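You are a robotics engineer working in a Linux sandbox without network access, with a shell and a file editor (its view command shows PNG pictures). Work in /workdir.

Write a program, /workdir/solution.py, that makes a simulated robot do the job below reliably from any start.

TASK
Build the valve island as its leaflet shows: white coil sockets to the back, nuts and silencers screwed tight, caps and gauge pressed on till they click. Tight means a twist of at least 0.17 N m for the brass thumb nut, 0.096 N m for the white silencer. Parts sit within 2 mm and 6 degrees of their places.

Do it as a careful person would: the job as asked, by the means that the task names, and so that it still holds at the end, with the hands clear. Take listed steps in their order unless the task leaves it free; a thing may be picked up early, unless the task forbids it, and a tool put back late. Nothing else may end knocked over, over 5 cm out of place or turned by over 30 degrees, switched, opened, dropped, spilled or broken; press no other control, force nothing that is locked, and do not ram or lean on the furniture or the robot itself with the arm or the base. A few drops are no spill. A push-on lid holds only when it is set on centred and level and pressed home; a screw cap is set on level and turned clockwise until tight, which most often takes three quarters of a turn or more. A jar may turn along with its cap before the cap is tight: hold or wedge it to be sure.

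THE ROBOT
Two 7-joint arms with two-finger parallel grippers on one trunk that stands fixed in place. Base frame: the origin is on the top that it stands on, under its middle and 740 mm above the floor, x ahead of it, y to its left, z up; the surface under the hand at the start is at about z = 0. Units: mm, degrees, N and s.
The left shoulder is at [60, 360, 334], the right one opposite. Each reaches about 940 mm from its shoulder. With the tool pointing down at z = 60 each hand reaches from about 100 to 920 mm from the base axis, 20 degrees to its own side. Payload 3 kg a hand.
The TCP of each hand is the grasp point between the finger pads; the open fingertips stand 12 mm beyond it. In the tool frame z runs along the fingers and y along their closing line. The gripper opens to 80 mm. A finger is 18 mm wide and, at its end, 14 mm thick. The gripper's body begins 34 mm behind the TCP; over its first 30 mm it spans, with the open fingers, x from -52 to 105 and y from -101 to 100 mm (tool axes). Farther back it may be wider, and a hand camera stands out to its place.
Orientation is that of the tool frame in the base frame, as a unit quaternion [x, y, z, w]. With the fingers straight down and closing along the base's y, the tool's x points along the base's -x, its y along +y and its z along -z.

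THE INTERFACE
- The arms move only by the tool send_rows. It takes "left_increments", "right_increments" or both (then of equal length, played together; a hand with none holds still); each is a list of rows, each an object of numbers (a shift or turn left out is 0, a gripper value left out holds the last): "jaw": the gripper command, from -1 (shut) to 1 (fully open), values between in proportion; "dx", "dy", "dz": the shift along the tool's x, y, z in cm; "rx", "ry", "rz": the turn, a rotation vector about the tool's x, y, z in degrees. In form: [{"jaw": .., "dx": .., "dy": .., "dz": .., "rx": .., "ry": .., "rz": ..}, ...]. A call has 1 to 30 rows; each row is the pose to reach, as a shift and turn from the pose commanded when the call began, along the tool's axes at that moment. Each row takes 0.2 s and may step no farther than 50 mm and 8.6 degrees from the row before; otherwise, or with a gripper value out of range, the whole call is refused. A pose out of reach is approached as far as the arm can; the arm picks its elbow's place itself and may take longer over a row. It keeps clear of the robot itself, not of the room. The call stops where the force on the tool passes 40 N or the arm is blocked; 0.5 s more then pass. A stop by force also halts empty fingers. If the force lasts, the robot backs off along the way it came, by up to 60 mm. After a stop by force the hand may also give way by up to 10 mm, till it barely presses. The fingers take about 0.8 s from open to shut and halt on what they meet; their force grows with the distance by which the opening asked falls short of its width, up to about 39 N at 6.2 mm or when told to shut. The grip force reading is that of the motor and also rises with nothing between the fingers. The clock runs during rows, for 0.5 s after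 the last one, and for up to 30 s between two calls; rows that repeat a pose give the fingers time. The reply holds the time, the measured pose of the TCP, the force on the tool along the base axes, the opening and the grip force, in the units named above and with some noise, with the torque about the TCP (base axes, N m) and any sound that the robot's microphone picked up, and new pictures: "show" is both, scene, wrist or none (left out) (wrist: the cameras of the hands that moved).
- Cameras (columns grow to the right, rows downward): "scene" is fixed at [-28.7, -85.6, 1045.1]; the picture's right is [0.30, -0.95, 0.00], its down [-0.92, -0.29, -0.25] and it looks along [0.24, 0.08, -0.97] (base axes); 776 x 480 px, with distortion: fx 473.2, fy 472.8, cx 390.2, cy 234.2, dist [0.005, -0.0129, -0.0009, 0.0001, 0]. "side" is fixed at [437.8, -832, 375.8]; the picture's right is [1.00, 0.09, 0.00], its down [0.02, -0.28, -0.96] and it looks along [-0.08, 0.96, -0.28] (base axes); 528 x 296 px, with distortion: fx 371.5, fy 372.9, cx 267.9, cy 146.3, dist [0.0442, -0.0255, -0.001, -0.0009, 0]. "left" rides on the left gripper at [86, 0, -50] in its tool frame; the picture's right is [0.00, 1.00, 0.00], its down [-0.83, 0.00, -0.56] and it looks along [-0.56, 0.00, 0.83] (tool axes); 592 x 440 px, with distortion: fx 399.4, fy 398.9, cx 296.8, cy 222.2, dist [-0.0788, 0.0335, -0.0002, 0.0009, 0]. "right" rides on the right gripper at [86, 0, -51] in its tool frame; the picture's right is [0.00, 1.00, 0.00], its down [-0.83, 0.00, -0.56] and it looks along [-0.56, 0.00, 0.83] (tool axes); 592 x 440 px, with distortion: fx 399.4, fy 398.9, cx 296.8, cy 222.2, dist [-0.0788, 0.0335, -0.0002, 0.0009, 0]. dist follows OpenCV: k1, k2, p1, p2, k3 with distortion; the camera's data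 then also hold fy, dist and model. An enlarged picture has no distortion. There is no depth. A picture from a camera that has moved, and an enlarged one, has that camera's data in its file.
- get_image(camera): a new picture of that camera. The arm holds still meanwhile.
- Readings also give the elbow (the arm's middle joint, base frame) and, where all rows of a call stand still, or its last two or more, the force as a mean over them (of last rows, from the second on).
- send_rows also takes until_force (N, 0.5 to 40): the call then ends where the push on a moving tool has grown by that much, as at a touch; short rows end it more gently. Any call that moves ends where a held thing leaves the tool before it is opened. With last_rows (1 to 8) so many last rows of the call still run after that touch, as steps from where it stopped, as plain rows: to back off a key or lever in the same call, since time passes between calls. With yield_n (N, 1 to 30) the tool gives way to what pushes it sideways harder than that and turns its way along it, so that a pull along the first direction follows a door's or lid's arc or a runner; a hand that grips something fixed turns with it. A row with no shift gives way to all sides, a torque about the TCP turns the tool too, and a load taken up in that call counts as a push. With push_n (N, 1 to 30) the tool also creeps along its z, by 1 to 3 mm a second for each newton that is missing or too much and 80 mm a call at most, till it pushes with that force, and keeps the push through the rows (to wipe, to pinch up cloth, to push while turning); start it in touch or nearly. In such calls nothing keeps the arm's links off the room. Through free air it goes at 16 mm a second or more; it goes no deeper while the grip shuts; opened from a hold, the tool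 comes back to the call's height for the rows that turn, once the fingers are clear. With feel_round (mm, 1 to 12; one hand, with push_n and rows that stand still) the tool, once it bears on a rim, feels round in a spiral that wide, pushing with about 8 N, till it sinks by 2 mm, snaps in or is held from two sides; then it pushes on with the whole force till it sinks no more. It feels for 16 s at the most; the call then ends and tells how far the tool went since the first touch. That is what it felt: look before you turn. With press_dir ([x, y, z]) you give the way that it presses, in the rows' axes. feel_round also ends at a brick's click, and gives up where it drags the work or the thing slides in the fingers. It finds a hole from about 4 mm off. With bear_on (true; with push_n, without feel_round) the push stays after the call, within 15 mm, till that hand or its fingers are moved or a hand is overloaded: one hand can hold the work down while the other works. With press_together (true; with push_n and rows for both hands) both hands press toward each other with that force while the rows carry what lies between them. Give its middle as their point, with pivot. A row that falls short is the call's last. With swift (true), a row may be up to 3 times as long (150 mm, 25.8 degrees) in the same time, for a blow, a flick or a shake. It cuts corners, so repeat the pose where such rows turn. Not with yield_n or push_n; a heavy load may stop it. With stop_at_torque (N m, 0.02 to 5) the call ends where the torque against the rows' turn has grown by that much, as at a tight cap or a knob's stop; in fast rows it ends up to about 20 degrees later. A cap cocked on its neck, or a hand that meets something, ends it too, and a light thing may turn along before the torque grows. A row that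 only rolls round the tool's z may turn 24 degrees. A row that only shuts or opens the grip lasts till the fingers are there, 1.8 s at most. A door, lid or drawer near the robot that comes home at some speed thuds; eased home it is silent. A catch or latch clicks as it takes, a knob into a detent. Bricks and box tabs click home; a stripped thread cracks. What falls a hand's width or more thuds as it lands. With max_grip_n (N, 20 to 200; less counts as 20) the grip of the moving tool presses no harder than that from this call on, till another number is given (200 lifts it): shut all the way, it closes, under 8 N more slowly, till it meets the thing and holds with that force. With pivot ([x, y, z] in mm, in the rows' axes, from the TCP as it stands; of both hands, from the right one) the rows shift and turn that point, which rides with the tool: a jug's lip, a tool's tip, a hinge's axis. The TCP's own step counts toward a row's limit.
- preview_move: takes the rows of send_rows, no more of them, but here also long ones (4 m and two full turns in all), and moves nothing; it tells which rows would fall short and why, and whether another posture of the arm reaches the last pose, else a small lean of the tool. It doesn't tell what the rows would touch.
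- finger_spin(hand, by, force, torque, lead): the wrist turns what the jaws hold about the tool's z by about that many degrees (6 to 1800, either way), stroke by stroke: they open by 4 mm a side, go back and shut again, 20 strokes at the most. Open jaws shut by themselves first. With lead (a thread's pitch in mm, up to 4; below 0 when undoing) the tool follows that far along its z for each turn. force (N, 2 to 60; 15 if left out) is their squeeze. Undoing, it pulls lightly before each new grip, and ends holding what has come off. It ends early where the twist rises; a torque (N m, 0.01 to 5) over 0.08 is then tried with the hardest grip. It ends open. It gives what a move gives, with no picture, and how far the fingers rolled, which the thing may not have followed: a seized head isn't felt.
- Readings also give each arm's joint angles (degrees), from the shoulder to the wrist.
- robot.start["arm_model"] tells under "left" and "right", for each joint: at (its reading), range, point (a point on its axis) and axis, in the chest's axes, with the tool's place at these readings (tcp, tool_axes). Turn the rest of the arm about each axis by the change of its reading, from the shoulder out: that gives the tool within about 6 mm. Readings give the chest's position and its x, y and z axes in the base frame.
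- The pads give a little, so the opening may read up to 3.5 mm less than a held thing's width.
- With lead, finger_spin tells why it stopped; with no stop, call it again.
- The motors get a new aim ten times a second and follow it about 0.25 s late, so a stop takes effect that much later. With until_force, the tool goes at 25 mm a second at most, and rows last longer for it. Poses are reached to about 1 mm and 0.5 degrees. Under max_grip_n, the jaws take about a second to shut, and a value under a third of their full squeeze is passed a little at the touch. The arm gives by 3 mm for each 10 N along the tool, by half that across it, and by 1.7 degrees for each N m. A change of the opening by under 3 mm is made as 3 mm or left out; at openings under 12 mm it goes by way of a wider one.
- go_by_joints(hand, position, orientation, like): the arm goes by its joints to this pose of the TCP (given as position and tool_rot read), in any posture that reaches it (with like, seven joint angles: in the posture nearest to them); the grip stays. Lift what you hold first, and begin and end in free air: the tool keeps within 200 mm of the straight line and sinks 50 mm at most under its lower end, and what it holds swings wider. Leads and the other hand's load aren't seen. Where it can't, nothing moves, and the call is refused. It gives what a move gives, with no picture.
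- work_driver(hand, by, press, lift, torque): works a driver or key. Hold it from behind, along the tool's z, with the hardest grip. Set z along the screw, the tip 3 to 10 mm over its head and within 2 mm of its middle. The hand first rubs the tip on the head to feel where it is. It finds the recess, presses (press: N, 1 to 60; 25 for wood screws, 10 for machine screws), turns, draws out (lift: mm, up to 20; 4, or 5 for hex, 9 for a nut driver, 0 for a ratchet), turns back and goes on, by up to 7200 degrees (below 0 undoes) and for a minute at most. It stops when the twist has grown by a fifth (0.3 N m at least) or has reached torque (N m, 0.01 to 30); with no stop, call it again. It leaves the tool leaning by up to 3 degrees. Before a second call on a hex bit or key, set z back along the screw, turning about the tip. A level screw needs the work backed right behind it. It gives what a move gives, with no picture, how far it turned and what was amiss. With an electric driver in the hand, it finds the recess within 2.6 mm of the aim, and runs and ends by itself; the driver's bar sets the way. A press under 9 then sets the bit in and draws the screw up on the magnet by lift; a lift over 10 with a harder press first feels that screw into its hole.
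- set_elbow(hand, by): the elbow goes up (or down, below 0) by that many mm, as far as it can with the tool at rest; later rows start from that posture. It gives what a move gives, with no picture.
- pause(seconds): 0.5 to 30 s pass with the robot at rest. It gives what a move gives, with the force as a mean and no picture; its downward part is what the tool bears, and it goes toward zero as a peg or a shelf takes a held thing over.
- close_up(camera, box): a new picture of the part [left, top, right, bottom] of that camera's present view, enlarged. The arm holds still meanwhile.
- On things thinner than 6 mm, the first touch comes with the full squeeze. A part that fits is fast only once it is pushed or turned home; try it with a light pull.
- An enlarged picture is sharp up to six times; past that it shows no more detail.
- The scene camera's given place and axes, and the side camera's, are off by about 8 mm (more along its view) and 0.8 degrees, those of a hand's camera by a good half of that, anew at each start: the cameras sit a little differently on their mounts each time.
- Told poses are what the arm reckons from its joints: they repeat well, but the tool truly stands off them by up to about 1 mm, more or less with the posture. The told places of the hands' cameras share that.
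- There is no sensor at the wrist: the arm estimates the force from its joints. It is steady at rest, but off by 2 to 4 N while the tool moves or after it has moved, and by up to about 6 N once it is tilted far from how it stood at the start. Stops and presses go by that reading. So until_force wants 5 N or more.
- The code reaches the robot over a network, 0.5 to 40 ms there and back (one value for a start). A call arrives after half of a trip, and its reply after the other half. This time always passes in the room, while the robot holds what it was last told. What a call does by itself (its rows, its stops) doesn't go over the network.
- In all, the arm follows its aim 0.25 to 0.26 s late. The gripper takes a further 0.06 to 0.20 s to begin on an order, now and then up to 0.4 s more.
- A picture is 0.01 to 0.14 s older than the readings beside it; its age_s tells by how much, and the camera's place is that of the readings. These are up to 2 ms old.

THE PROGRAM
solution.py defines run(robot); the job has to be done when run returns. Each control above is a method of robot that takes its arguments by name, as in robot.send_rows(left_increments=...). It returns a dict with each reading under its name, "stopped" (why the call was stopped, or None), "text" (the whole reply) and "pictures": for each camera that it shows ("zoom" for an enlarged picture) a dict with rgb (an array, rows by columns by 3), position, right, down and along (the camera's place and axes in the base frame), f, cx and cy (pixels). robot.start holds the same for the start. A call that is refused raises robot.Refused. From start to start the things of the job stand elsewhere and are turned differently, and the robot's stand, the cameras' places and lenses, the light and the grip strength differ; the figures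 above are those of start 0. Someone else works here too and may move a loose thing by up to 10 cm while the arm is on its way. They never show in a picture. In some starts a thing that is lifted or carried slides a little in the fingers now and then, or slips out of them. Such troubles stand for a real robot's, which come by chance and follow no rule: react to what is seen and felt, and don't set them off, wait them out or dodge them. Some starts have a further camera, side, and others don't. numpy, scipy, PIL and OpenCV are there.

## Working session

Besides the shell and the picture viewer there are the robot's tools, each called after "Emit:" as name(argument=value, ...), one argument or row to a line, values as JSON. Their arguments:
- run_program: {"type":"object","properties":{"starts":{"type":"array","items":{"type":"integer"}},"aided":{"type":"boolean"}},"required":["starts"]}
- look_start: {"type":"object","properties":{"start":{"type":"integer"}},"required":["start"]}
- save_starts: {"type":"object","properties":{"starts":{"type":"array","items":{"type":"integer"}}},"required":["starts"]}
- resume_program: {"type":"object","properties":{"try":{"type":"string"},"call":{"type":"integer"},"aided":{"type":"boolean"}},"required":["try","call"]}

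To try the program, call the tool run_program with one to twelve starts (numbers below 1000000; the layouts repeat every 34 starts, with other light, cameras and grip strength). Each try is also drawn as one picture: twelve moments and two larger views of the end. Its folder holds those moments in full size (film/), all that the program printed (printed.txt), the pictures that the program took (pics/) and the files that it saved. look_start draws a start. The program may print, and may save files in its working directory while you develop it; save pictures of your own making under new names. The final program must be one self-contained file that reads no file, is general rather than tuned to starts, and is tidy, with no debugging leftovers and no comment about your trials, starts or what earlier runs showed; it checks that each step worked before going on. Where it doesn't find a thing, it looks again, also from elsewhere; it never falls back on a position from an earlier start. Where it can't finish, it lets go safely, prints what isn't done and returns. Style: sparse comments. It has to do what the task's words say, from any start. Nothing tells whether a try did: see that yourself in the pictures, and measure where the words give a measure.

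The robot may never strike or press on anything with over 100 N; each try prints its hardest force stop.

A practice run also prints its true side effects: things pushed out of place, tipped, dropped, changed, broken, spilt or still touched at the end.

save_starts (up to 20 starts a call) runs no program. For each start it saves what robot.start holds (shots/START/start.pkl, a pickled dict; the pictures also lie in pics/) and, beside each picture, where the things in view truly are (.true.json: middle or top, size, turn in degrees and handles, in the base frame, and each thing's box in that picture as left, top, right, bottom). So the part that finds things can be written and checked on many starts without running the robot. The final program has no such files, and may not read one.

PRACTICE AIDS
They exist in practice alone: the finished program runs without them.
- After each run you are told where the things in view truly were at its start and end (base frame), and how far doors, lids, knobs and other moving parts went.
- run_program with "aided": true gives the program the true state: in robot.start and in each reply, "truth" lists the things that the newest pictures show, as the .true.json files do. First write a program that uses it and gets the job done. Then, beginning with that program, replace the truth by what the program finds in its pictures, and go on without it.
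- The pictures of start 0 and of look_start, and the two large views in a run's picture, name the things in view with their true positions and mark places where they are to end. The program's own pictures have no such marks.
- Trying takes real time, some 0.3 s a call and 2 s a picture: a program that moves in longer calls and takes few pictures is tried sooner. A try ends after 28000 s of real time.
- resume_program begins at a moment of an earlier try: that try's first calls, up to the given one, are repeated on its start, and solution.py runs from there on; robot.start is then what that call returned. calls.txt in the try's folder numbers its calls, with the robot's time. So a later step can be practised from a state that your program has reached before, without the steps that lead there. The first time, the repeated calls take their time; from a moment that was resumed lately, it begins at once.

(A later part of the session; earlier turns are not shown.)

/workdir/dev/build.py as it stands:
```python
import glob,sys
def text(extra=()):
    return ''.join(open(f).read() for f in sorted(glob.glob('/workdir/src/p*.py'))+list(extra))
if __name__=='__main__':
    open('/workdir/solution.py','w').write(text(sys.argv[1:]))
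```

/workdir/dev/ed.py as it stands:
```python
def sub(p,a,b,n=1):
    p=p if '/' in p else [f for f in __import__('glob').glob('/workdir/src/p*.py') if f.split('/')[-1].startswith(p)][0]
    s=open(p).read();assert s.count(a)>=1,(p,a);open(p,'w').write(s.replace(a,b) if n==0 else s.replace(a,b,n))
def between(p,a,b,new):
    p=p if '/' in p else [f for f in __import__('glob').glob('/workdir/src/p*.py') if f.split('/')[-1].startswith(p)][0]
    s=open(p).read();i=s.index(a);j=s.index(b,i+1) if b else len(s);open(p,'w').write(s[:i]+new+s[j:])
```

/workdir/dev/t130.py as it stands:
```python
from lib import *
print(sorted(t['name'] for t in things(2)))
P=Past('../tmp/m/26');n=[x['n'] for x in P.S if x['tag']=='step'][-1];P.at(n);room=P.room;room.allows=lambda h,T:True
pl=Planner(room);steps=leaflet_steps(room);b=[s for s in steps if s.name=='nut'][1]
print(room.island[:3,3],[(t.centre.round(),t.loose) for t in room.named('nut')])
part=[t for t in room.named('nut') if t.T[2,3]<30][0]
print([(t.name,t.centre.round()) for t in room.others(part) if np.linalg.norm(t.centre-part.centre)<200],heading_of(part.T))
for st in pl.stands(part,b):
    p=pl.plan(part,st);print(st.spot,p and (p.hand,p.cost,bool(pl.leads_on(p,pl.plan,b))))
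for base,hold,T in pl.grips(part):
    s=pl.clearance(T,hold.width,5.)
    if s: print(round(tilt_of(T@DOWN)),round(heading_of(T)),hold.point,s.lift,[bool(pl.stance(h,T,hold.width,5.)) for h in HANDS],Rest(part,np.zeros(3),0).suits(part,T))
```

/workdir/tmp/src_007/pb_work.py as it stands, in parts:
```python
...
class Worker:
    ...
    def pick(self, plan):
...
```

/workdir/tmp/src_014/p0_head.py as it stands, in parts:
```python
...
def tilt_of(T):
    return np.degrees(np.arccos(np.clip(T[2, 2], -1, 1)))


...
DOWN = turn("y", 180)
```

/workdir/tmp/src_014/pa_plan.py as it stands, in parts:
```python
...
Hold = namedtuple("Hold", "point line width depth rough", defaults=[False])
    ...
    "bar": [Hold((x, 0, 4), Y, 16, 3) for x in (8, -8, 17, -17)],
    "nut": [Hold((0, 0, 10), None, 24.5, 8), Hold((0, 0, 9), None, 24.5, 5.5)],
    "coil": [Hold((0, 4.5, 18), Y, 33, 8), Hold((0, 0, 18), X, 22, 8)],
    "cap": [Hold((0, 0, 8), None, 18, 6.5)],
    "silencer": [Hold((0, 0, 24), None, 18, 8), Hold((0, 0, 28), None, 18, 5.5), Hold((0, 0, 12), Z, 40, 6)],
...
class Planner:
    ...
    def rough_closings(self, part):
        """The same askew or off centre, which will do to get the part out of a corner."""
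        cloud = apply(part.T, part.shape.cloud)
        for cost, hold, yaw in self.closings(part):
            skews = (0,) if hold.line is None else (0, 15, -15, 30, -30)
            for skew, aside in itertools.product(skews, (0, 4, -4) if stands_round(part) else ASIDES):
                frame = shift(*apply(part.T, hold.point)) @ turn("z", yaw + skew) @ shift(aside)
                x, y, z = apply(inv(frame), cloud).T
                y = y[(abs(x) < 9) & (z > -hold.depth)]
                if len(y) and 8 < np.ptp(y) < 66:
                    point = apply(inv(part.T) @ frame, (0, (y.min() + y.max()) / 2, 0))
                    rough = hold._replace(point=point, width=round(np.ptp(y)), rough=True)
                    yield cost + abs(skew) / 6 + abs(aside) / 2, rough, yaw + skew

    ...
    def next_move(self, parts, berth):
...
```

View /workdir/tmp/a.png

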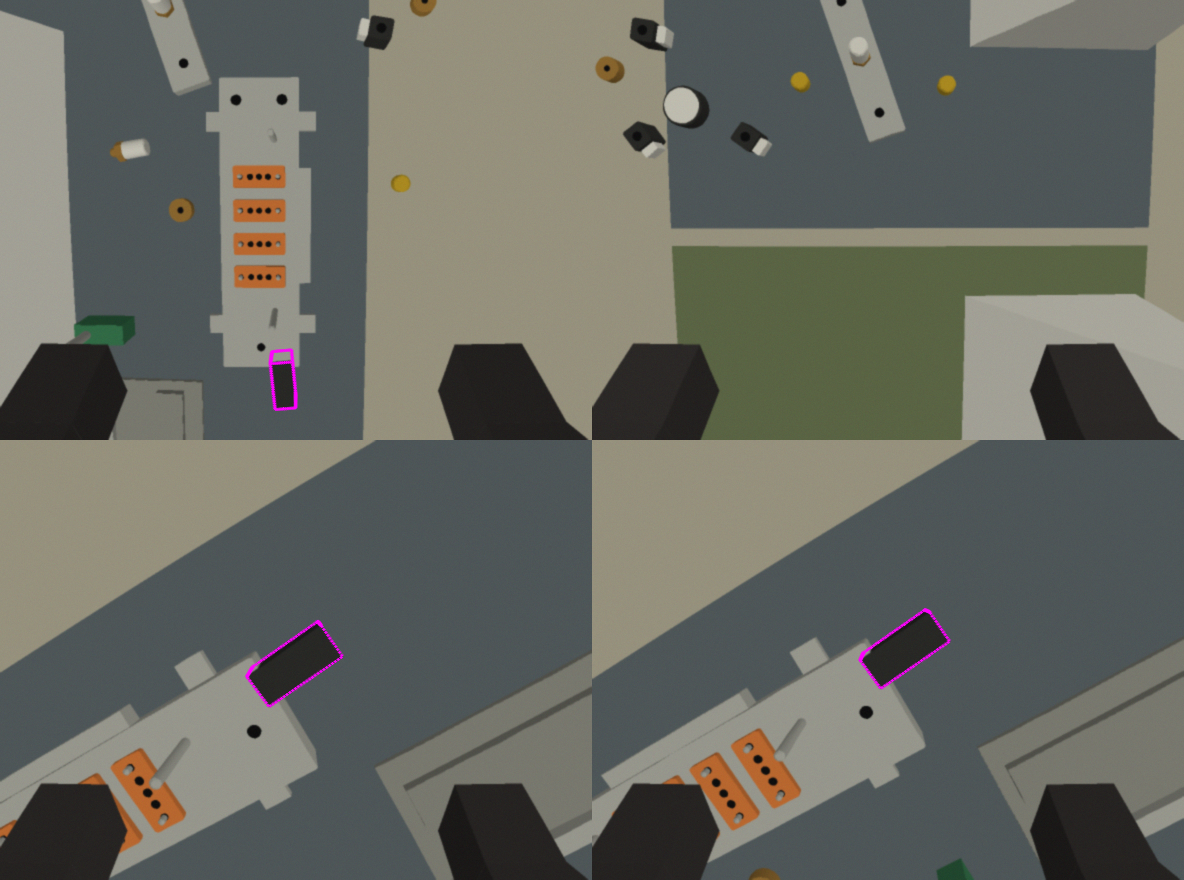

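```bash
cd /workdir; cat src/p5_find.py
```

```text
# ---------------------------------------------------------------- finding things

SURE, LIKELY = 0.58, 0.42


def plan_view(view, frame, xs, ys):
    """The picture as seen square-on in the frame's xy plane, rows along ys, and where it is valid."""
    x, y = np.meshgrid(xs, ys)
    uv = view.project(apply(frame, np.stack([x, y, 0 * x], -1)))
    return view.sample(view.smooth, uv), view.inside(uv)


def spot_manifold(view, level):
    """How well the twelve port dots are found at that level in one picture, and the island's frame."""
    xs, ys = np.arange(-650.0, 350.0), np.arange(130.0, 480.0)
    base = shift(z=level) @ turn("z", -90)
    flat, valid = plan_view(view, base, xs, ys)
    grey = np.log(flat.mean(2) + 8)
    dark = cv2.morphologyEx(grey, cv2.MORPH_BLACKHAT, cv2.getStructuringElement(cv2.MORPH_ELLIPSE, (13, 13)))
    dark = (dark * valid).astype(np.float32)
    best = (0.0, None)
    for angle in np.arange(-21.0, 22.0, 3.0):
        pattern = np.zeros((91, 151), np.float32)
        for x, y, _ in apply(turn("z", angle), np.c_[PORTS, np.zeros(12)]):
            cv2.circle(pattern, (round(16 * (75 + x)), round(16 * (45 + y))), 44, 1.0, -1, shift=4)
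        pattern = cv2.GaussianBlur(pattern, (0, 0), 1.3)
        match = cv2.matchTemplate(dark, pattern, cv2.TM_CCOEFF_NORMED)
        match *= cv2.matchTemplate(dark, pattern / pattern.sum(), cv2.TM_CCORR) > 0.08
        _, score, _, (col, row) = cv2.minMaxLoc(match)
        if score > best[0]:
            best = (score, base @ shift(xs[col + 75], ys[row + 45]) @ turn("z", angle))
    return best


def patches(view, tone, size, z):
    """Pixels in the middle of patches of that tone and about that size, and how clear each is."""
    key = (tone, size)
    if key not in view.cache:
        plane = np.float32(view.tones[TONES.index(tone)] == 100)
        colours = view.colours
        if tone == "black":
            feature = plane * (np.clip(-colours.mean(2), 0, 1) + np.clip(4 * (colours @ (1, 0, -1) + 0.1), 0, 0.5))
        elif tone == "white":
            feature = np.clip(colours.mean(2), -0.5, 1)
        else:
            feature = plane
        reach = (view.eye[2] - z) / max(-view.frame[2, 2], 0.5)
        sigma = 0.3 * size * view.focal[0] / reach
        near, wide = (cv2.GaussianBlur(np.float32(feature), (0, 0), s) for s in (sigma, 2 * sigma))
        peak = near - (1.0 if tone == "white" else 0.5) * wide
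        top = (peak == cv2.dilate(peak, np.ones((int(3 * sigma) | 1,) * 2))) & (peak > 0.1)
        rows, cols = np.nonzero(top & (cv2.blur(plane, (int(2 * sigma) | 1,) * 2) > 0.35))
        view.cache[key] = np.c_[cols, rows], peak[rows, cols] * (2.0 if tone == "white" else 1.0)
    return view.cache[key]


def best_views(views, point, others, count=3):
    """The views that show that point best."""
    merits = []
    for view in views:
        off = view.eye - point
        if off[2] > 0.45 * np.linalg.norm(off) and view.inside(view.project(point), 4):
            near = point + np.array([[0, 0, 0], [12, 0, 0], [-12, 0, 0], [0, 12, 0], [0, -12, 0]])
            clear = (view.inside(view.project(near)) & ~view.hidden(near, others)).mean()
            merits.append((clear ** 2 * off[2] / (off @ off), view))
    return [view for merit, view in sorted(merits, key=lambda m: -m[0])[:count] if merit > 0]


def attitudes(name, fallen):
    """The orientations to try for a part."""
    kind = KINDS[name]
    rests = [np.eye(4)] + (kind.fallen if fallen else [])
    if name == "silencer" and not fallen:
        rests = kind.fallen[:1]
    out = []
    for rest in rests:
        standing = abs(rest[2, 2]) > 0.99
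        span = kind.period if standing or name == "block" else 360
        out += [turn("z", yaw) @ rest for yaw in range(0, span, 15)]
    return out


def match_patch(views, view, pixel, name, level, others, fallen):
    """The best pose for a part that lies on that level and shows some of itself at that pixel of the view."""
    shape, guesses = SHAPES[name], []
    reach = min(shape.radius, 26)
    slides = np.array([(x, y, 0) for x in np.arange(-26, 27, 2.0) for y in np.arange(-26, 27, 2.0)
                       if np.hypot(x, y) <= reach])
    for R in attitudes(name, fallen):
        T = resting(shape, R, level)
        middle = apply(T, shape.skin[shape.skin_tones > 0, 0].mean(0))
        T = shift(*(view.on_level(pixel, middle[2] + 5)[0] - middle)[:2]) @ T
        guesses.append(best_slide(view, shape, T, slides, 1.4))
    guesses.sort(key=lambda g: -g[0])
    best = None
    for merit, T in guesses[:6 if fallen else 4]:
        if merit < max(0.3, 0.8 * guesses[0][0]) or (best and best.score > SURE):
            break
        scale = max(1.0, view.focal[0] / np.linalg.norm(view.eye - T[:3, 3]))
        T = fit([view], shape, T, others, spreads=np.geomspace(2.5 * scale, 1.2, 4))
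        if rate([view], shape, T, others) > 0.25:
            T = fit(views, shape, T, others, spreads=(2.5, 1.5, 1))
            score = rate(views, shape, T, others)
            if best is None or score > best.score:
                best = Thing(name, T, score)
    return best


def overlap(a, b, by=3):
    """Whether two things would take up the same room."""
    apart = np.linalg.norm(a.centre - b.centre)
    if apart > a.shape.radius + b.shape.radius:
        return False
    return apart < 12 or b.shape.depth(apply(inv(b.T) @ a.T, a.shape.cloud)).min() < -by


def seeds_for(views, name, known, level, where):
    """Patches that may be a part of that name, as point, view and pixel; the likeliest first."""
    others, seeds, ranks = posed(known), [], []
    height = level + min(1.2 * SHAPES[name].middle[2], 25)
    for tone, size in KINDS[name].patches.items():
        mine, strengths = [], []
        for view in views:
            pixels, strength = patches(view, tone, size, height)
            if len(pixels):
                points = view.on_level(pixels, height)
                keep = view.inside(pixels, 5) & where(points) & (unit(view.eye - points)[:, 2] > 0.5)
                keep[keep] = ~view.hidden(points[keep], others)
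                mine += [(p, view, px) for p, px in zip(points[keep], pixels[keep])]
                strengths += list(strength[keep])
        # A true patch shows in every view of its place.
        points, votes, chances = np.array([s[0] for s in mine]), np.zeros(len(mine)), np.zeros(len(mine))
        for view in views if mine else ():
            shown = view.inside(view.project(points), 15) & (unit(view.eye - points)[:, 2] > 0.55)
            shown[shown] = ~view.hidden(points[shown], others)
            near = np.linalg.norm(points[:, None] - points, axis=2) < 16
            vote = (near * np.array([s[1] is view for s in mine]) * strengths).max(1)
            votes, chances = votes + vote, chances + (shown | (vote > 0))
        seeds += mine
        ranks += [vote / (chance + 0.3) * unit(s[1].eye - s[0])[2] for vote, chance, s in zip(votes, chances, mine)]
    return [seeds[i] for i in np.argsort(ranks)[::-1]]


def candidates(views, name, known, level, where, fallen=False, enough=1):
    """Places where a part of that name may lie on that level, the best first; where tests points."""
    others, found, tried = posed(known), [], []
    for point, view, pixel in seeds_for(views, name, known, level, where):
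        sure = [t for t in found if t.score > SURE]
        if len(sure) >= enough or len(tried) >= 45:
            break
        if any(t.shape.depth(apply(inv(t.T), point)) < 8 for t in sure) \
                or sum(np.linalg.norm(p - point) < 16 for p in tried) >= 2:
            continue
        tried.append(point)
        thing = match_patch(best_views(views, point, others), view, pixel, name, level, others, fallen)
        if thing and thing.score > 0.25 and not any(overlap(thing, t, 7 if fallen and t.loose else 3)
                                                    for t in known if t.name != "fittings"):
            found.append(thing)
    kept = []
    for thing in sorted(found, key=lambda t: -t.score):
        if not any(overlap(thing, t) for t in kept):
            kept.append(thing)
    return kept


def find_drilled(views, name, known, level, where):
    """A grey bar or block on that level, by the two dark holes farthest apart in its top."""
    shape, others, guesses = SHAPES[name], posed(known), []
    top, span = level + shape.corners[:, 2].max(), {"bar": 176.0, "holder": 120.6}[name]
    for view in views:
        light = view.colours.mean(2)
        size = int(14 * view.focal[0] / (view.eye[2] - top)) | 1
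        dark = cv2.morphologyEx(light, cv2.MORPH_BLACKHAT, np.ones((size, size)))
        dark = cv2.GaussianBlur(dark, (0, 0), size / 8)
        rows, cols = np.nonzero((dark == cv2.dilate(dark, np.ones((size, size)))) & (dark > 0.17))
        if len(rows) < 2:
            continue
        dots = view.on_level(np.c_[cols, rows], top)
        keep = where(dots) & (unit(view.eye - dots)[:, 2] > 0.5)
        keep[keep] = ~view.hidden(dots[keep], others)
        dots, depths = dots[keep], dark[rows, cols][keep]
        for i, j in zip(*np.nonzero(np.triu(abs(np.linalg.norm(dots[:, None] - dots, axis=2) - span) < 4))):
            way = dots[j] - dots[i]
            between = view.project(dots[i] + np.r_[0.1:0.35:6j, 0.65:0.9:6j][:, None] * way)
            between = view.sample(view.colours, between)
            if between.mean(1).min() > -0.2 and np.linalg.norm(between @ CHROMA.T, axis=1).max() < 0.35:
                T = shift(*(dots[i] + way / 2)[:2], level) @ turn("z", np.degrees(np.arctan2(way[1], way[0])))
                guesses.append((min(depths[i], depths[j]) - 0.6 * between.mean(1).std(), view, T))
    best = Thing(name, None, 0.0)
    for _, view, T in sorted(guesses, key=lambda g: -g[0])[:40]:
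        T = fit([view], shape, T, others, spreads=(2, 1))
        if best.score < SURE and rate([view], shape, T, others) > 0.4:
            seeing = best_views(views, apply(T, shape.middle) + 12 * UP, others)
            T = fit(seeing, shape, T, others, spreads=(3, 2, 1))
            best = max(best, Thing(name, T, rate(seeing, shape, T, others)), key=lambda t: t.score)
    return [best] if best.score > LIKELY else []


def find_leaflet(views, island, lefts):
    """A leaflet standing behind the island, with its left end somewhere in that range."""
    rim = np.array([(u, 5, 9) for u in np.linspace(-200, 200, 17)]
                   + [(u, 0.5 * r, 0.866 * r) for u in (-203, 203) for r in (30, 60, 90, 120)])
    mat = np.array([(u, -6, 0) for u in np.linspace(-200, 200, 17)]
                   + [(u, v, 0) for u in (-217, 217) for v in (0, 5, 10, 15)])
    guesses = np.array([island @ shift(u + 210, v, -DECK) @ turn("z", yaw) for u in np.arange(*lefts, 6.0)
                        for v in range(120, 280, 5) for yaw in (-6, -4, -2, 0, 2, 4, 6)])
    points = np.einsum("nij,pj->npi", guesses[:, :3, :3], np.vstack([rim, mat])) + guesses[:, None, :3, 3]
    total = np.zeros(len(guesses))
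    for view in views:
        uv = view.project(points)
        light, seen = np.clip(view.sample(view.colours.mean(2), uv), 0, 0.6), view.inside(uv)
        total += ((light[:, :len(rim)] - light[:, len(rim):]) * seen[:, :len(rim)] * seen[:, len(rim):]).sum(1)
    T = fit(views, SHAPES["leaflet"], guesses[np.argmax(total)], spreads=(3, 2, 1))
    return Thing("leaflet", T, total.max())


def find_strangers(views, island, known):
    """Whatever stands on the neighbour's mat, as round posts."""
    xs, ys = np.arange(424.0, 640.0, 2), np.arange(-100.0, 200.0, 2)
    frame = island @ shift(z=12 - DECK)
    points = apply(frame, np.stack([*np.meshgrid(xs, ys), np.zeros((len(ys), len(xs)))], -1))
    odd, seen = np.zeros(points.shape[:2]), np.zeros(points.shape[:2])
    for view in views:
        uv = view.project(points)
        valid = view.inside(uv) & (unit(view.eye - points)[..., 2] > 0.65)
        valid[valid] = ~view.hidden(points[valid], posed(known))
        if valid.sum() > 2000:
            colours = view.sample(view.colours, uv)
            off = colours - np.median(colours[valid], axis=0)
            differs = (np.linalg.norm(off @ CHROMA.T, axis=2) > 0.1) | (abs(off.mean(2) + 0.15) > 0.45)
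            odd, seen = odd + valid * differs, seen + valid
    taken = cv2.morphologyEx((odd > 0.6 * seen).astype(np.uint8), cv2.MORPH_CLOSE, np.ones((5, 5)))
    depth, posts = 2 * cv2.distanceTransform(np.pad(taken, 1), cv2.DIST_L2, 5)[1:-1, 1:-1], []
    while depth.max() > 11:
        _, radius, _, (col, row) = cv2.minMaxLoc(depth)
        posts.append(rod(2 * radius + 2, -DECK, 2, at=(xs[col], ys[row])))
        cv2.circle(depth, (col, row), int(radius / 2) + 2, 0, -1)
    return [Thing("strangers", island, shape=Shape(posts, (), 3.0))] if posts else []
```

```bash
cd /workdir/dev; python3 - <<'E'
from ed import *
sub('pa','''            skews = (0,) if hold.line is None else (0, 15, -15, 30, -30)
''','''            skews = (0,) if hold.line is None and abs(part.T[2, 2]) > 0.995 else (0, 15, -15, 30, -30)
''')
sub('pa','''Hold((0, 0, 9), None, 24.5, 5.5)],''','''Hold((0, 0, 9), None, 24.5, 5.5), Hold((0, 0, 7.5), Z, 15, 8)],''')
sub('pa','''"cap": [Hold((0, 0, 8), None, 18, 6.5)],''','''"cap": [Hold((0, 0, 8), None, 18, 6.5), Hold((0, 0, 7), Z, 14, 6.5)],''')
E
cat >> t130.py <<'E'
t=time.time();p=pl.next_move([part],b);print(p and (p.hand,p.hold,round(tilt_of(p.pick.T@DOWN)),p.goal[:3,3]),time.time()-t)
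E
timeout 500 python3 t130.py | tail -n 3
```

```text
[440.   220.     0.08] None
[440.   120.     0.08] None
('right', Hold(point=array([ 0.  , -3.23,  9.91]), line=array([0., 0., 1.]), width=21, depth=8, rough=True), 0, array([440.  , 127.5 ,  12.33])) 2.875180721282959
```

```bash
cd /workdir; cat dev/exp2.py; cat dev/logwrap.py; python3 dev/build.py dev/logwrap.py dev/exp2.py; python3 -c "import ast;ast.parse(open('solution.py').read())"; wc -l solution.py
```

```text
_fit, _seat, _bad = Worker.fit_part, PressFit.seat, []
def _fit_part(s, b):
    names = {x.name for x in _bad}
    under = any(np.linalg.norm((x.T - b.T)[:2, 3]) < 15 for x in _bad if x.name != "bar")
    if under or (b.name in ("bar", "nut") and names - {"nut"}): _bad.append(b); return True
    if not _fit(s, b): _bad.append(b); print("FAILED", b.name)
    return True
Worker.fit_part = _fit_part
PressFit.seat = lambda s, *a: _seat(s, *a) or s.name == "cap"


import pickle as _pickle, time as _time, traceback as _tb
_LOG, _CAP = None, 4500
class _Late(BaseException): pass
def _dbg(*a):
    with open("dbg.txt", "a") as f: print(_LOG.n if _LOG else "", *[np.round(x, 2) if isinstance(x, (float, np.ndarray)) else x for x in a], file=f)
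class _Log:
    def __init__(s, robot):
        s.r, s.Refused, s.start, s.n = robot, robot.Refused, robot.start, 0; s.t0 = _time.time()
        s.f = open("calls.pkl", "wb"); s.put("start", {}, robot.start, 0)
    def put(s, name, args, reply, dt):
        reply = dict(reply)
        if "pictures" in reply: reply["pictures"] = {c: {k: v for k, v in p.items() if k != "rgb"} for c, p in reply["pictures"].items()}
        _pickle.dump((name, args, reply, dt), s.f); s.f.flush()
    def __getattr__(s, name):
        def f(**k):
            t = _time.time(); s.n += 1
            if t - s.t0 > _CAP: raise _Late()
            try: r = getattr(s.r, name)(**k)
            except s.Refused as e:
                s.put(name, k, {"refused": str(e)}, _time.time() - t); raise
            s.put(name, k, r, _time.time() - t); return r
        return f
def _state(room):
    rig = room.rig
    th = lambda t: (t.name, t.T, t.score, t.fitted, [s.corners for s in t.shape.solids] if t.name == "strangers" else None)
    return dict(n=_LOG.n, island=room.island, things=[th(t) for t in room.things], loads={h: l and (th(l[0]), l[1]) for h, l in room.loads.items()},
                cams={h: (c.fix, c.mat, c.arm.errors, c.mount, c.offset) for h, c in rig.cameras.items()})
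def _spy(cls, name, before=None, after=None):
    f = getattr(cls, name, None)
    if f is None: return
    def g(s, *a, **k):
        x = before(s, *a, **k) if before else None
        r = f(s, *a, **k)
        if after: after(s, r, x, *a, **k)
        return r
    setattr(cls, name, g)
def _save(room, tag):
    with open("states.pkl", "ab") as f: _pickle.dump({**_state(room), "tag": tag}, f)
def _look(s, hand): _save(_ROOM[0], "look")
_ROOM = []
_spy(Room, "__init__", None, lambda s, r, x, rig: _ROOM.append(s))
_spy(Rig, "look", lambda s, hand: _ROOM[-1].island is not None and _save(_ROOM[-1], "look"))
_spy(Worker, "fit_part", lambda s, b: (_save(s.room, "step"), _dbg("STEP", b.name, "t", s.rig.state["time_s"])))
_spy(Worker, "move", lambda s, p: _dbg(" plan", p.hand, "at", p.part.centre.round(), "tilt", round(tilt_of(p.part.T)), "slant", round(tilt_of(p.pick.T @ DOWN)), round(tilt_of(p.place.T @ DOWN)), "w", p.hold[2], p.pick.opening, "lift", p.pick.lift, p.place.lift, "cost", p.cost, "to", p.berth.base.name if p.berth.base else (p.berth.spot.round(), p.berth.tilt, round(tilt_of(p.goal))), "INPLACE" * (p.place is p.pick), "ROUGH" * p.hold.rough, p.part.name))
_spy(Finder, "confirm", lambda s, v, p: p.T, lambda s, r, x, v, p: _dbg("  confirm", untwist(inv(x) @ p.T)[[0, 1, 5]], p.score))
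_spy(Finder, "in_hand", None, lambda s, r, _, v, p, x, hold: _dbg("  in_hand", np.r_[apply(r[0], hold[0]) - apply(x, hold[0]), untwist(r[0] @ inv(x))[3:]], r[1], "op", [s.rig.opening(h) for h in HANDS]))
def _extra(s, r, x, control, **k):
    more = {a: b for a, b in r.items() if not a.startswith(("left_", "right_", "chest")) and a not in ("text", "pictures", "time_s") and b is not None}
    more = {a: str(b)[:70] for a, b in more.items() if "joints allow" not in a and "head pan" not in a and "so far" not in a and a != "taken" and "changed by as much" not in str(b)}
    if more and control not in ("preview_move", "finger_spin"): _dbg("   >", control, more)
_spy(Rig, "call", None, _extra)
_spy(Finder, "drift", None, lambda s, r, x, v, b, *a: _dbg("  drift", untwist(inv(b.T) @ r @ b.T)[[0, 1, 2, 5]]))
_spy(Finder, "askew", None, lambda s, r, x, v, p, e: _dbg("  askew", untwist(inv(p.T) @ r.T), r.score))
_spy(Planner, "clearing_move", lambda s, st: _time.process_time(), lambda s, r, x, st: (r or _time.process_time() - x > 5) and _dbg(" CLEAR", r and r.part.name, round(_time.process_time() - x)))
_spy(Finder, "changes", None, lambda s, r, x: _dbg("  changes", *[p.round() for p in r]))
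_spy(Finder, "inspect", None, lambda s, r, x, n, p, f: _dbg("  inspect", p.round(), r and r.score))
_spy(Worker, "peck", None, lambda s, r, x, *a: _dbg("  peck", r))
_spy(Finder, "search", lambda s, *a, **k: _dbg(" search", *a), lambda s, r, x, *a, **k: _dbg(" found", *((r.centre.round(), round(tilt_of(r.T)), r.score) if r else [None])))
_spy(Worker, "verify", None, lambda s, r, x, *a: _dbg("  verify", *(r if isinstance(r, tuple) else [r])))
_spy(Worker, "lower", None, lambda s, r, x, *a, **k: s.rig.state["stopped"] and _dbg("  stop", r))
_spy(Trouble, "__init__", lambda s, *a: _dbg("  TROUBLE", *a))
_run = run
def run(robot):
    global _LOG
    t, c = _time.time(), _time.process_time()
    _LOG = _Log(robot)
    try: _run(_LOG)
    except _Late: print("WALL CAP")
    except Exception: print(_tb.format_exc()[-900:])
    print("wall", round(_time.time() - t), "cpu", round(_time.process_time() - c))
def _mech(s, r, x, control, **k):
    if control == "finger_spin" or "push_n" in k or k.get("until_force", 0) > 10:
        h = k.get("hand") or min(HANDS, key=lambda h: s.tool(h)[2, 3])
        _dbg("   #", control, k.get("until_force", ""), (inv(_ROOM[-1].island) @ s.tool(h))[:3, 3], "op", s.opening(h), r.get("fingers rolled", ""), r.get("strokes", ""), (r["stopped"] or "")[:60] if control == "finger_spin" or "push_n" in k else "", r.get("heard", ""))
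_spy(Rig, "call", None, _mech)
_spy(Room, "allows", None, lambda s, r, x, h, T: r or _dbg("  denied", h, T[:3, 3].round(), round(tilt_of(T @ DOWN))))
_spy(Room, "hop", None, lambda s, r, x, h, T, q: r or _dbg("  declined", h, T[:3, 3].round(), q.round(), s.arm_gaps(h, q, s.rig.opening(h), s.rig.joints(other(h)))[1].round()))
2904 solution.py
```

```bash
cd /workdir; sed -i '/^PressFit.seat = /d; s/^_fit, _seat, _bad = .*/_fit, _bad = Worker.fit_part, []/' dev/exp2.py; python3 dev/build.py dev/logwrap.py dev/exp2.py; cp -r src tmp/src_014b; cp solution.py tmp/solution_014.py; df -h . | tail -1
```

```text
/dev/vda        252G  4.5G   77G   6% /
```

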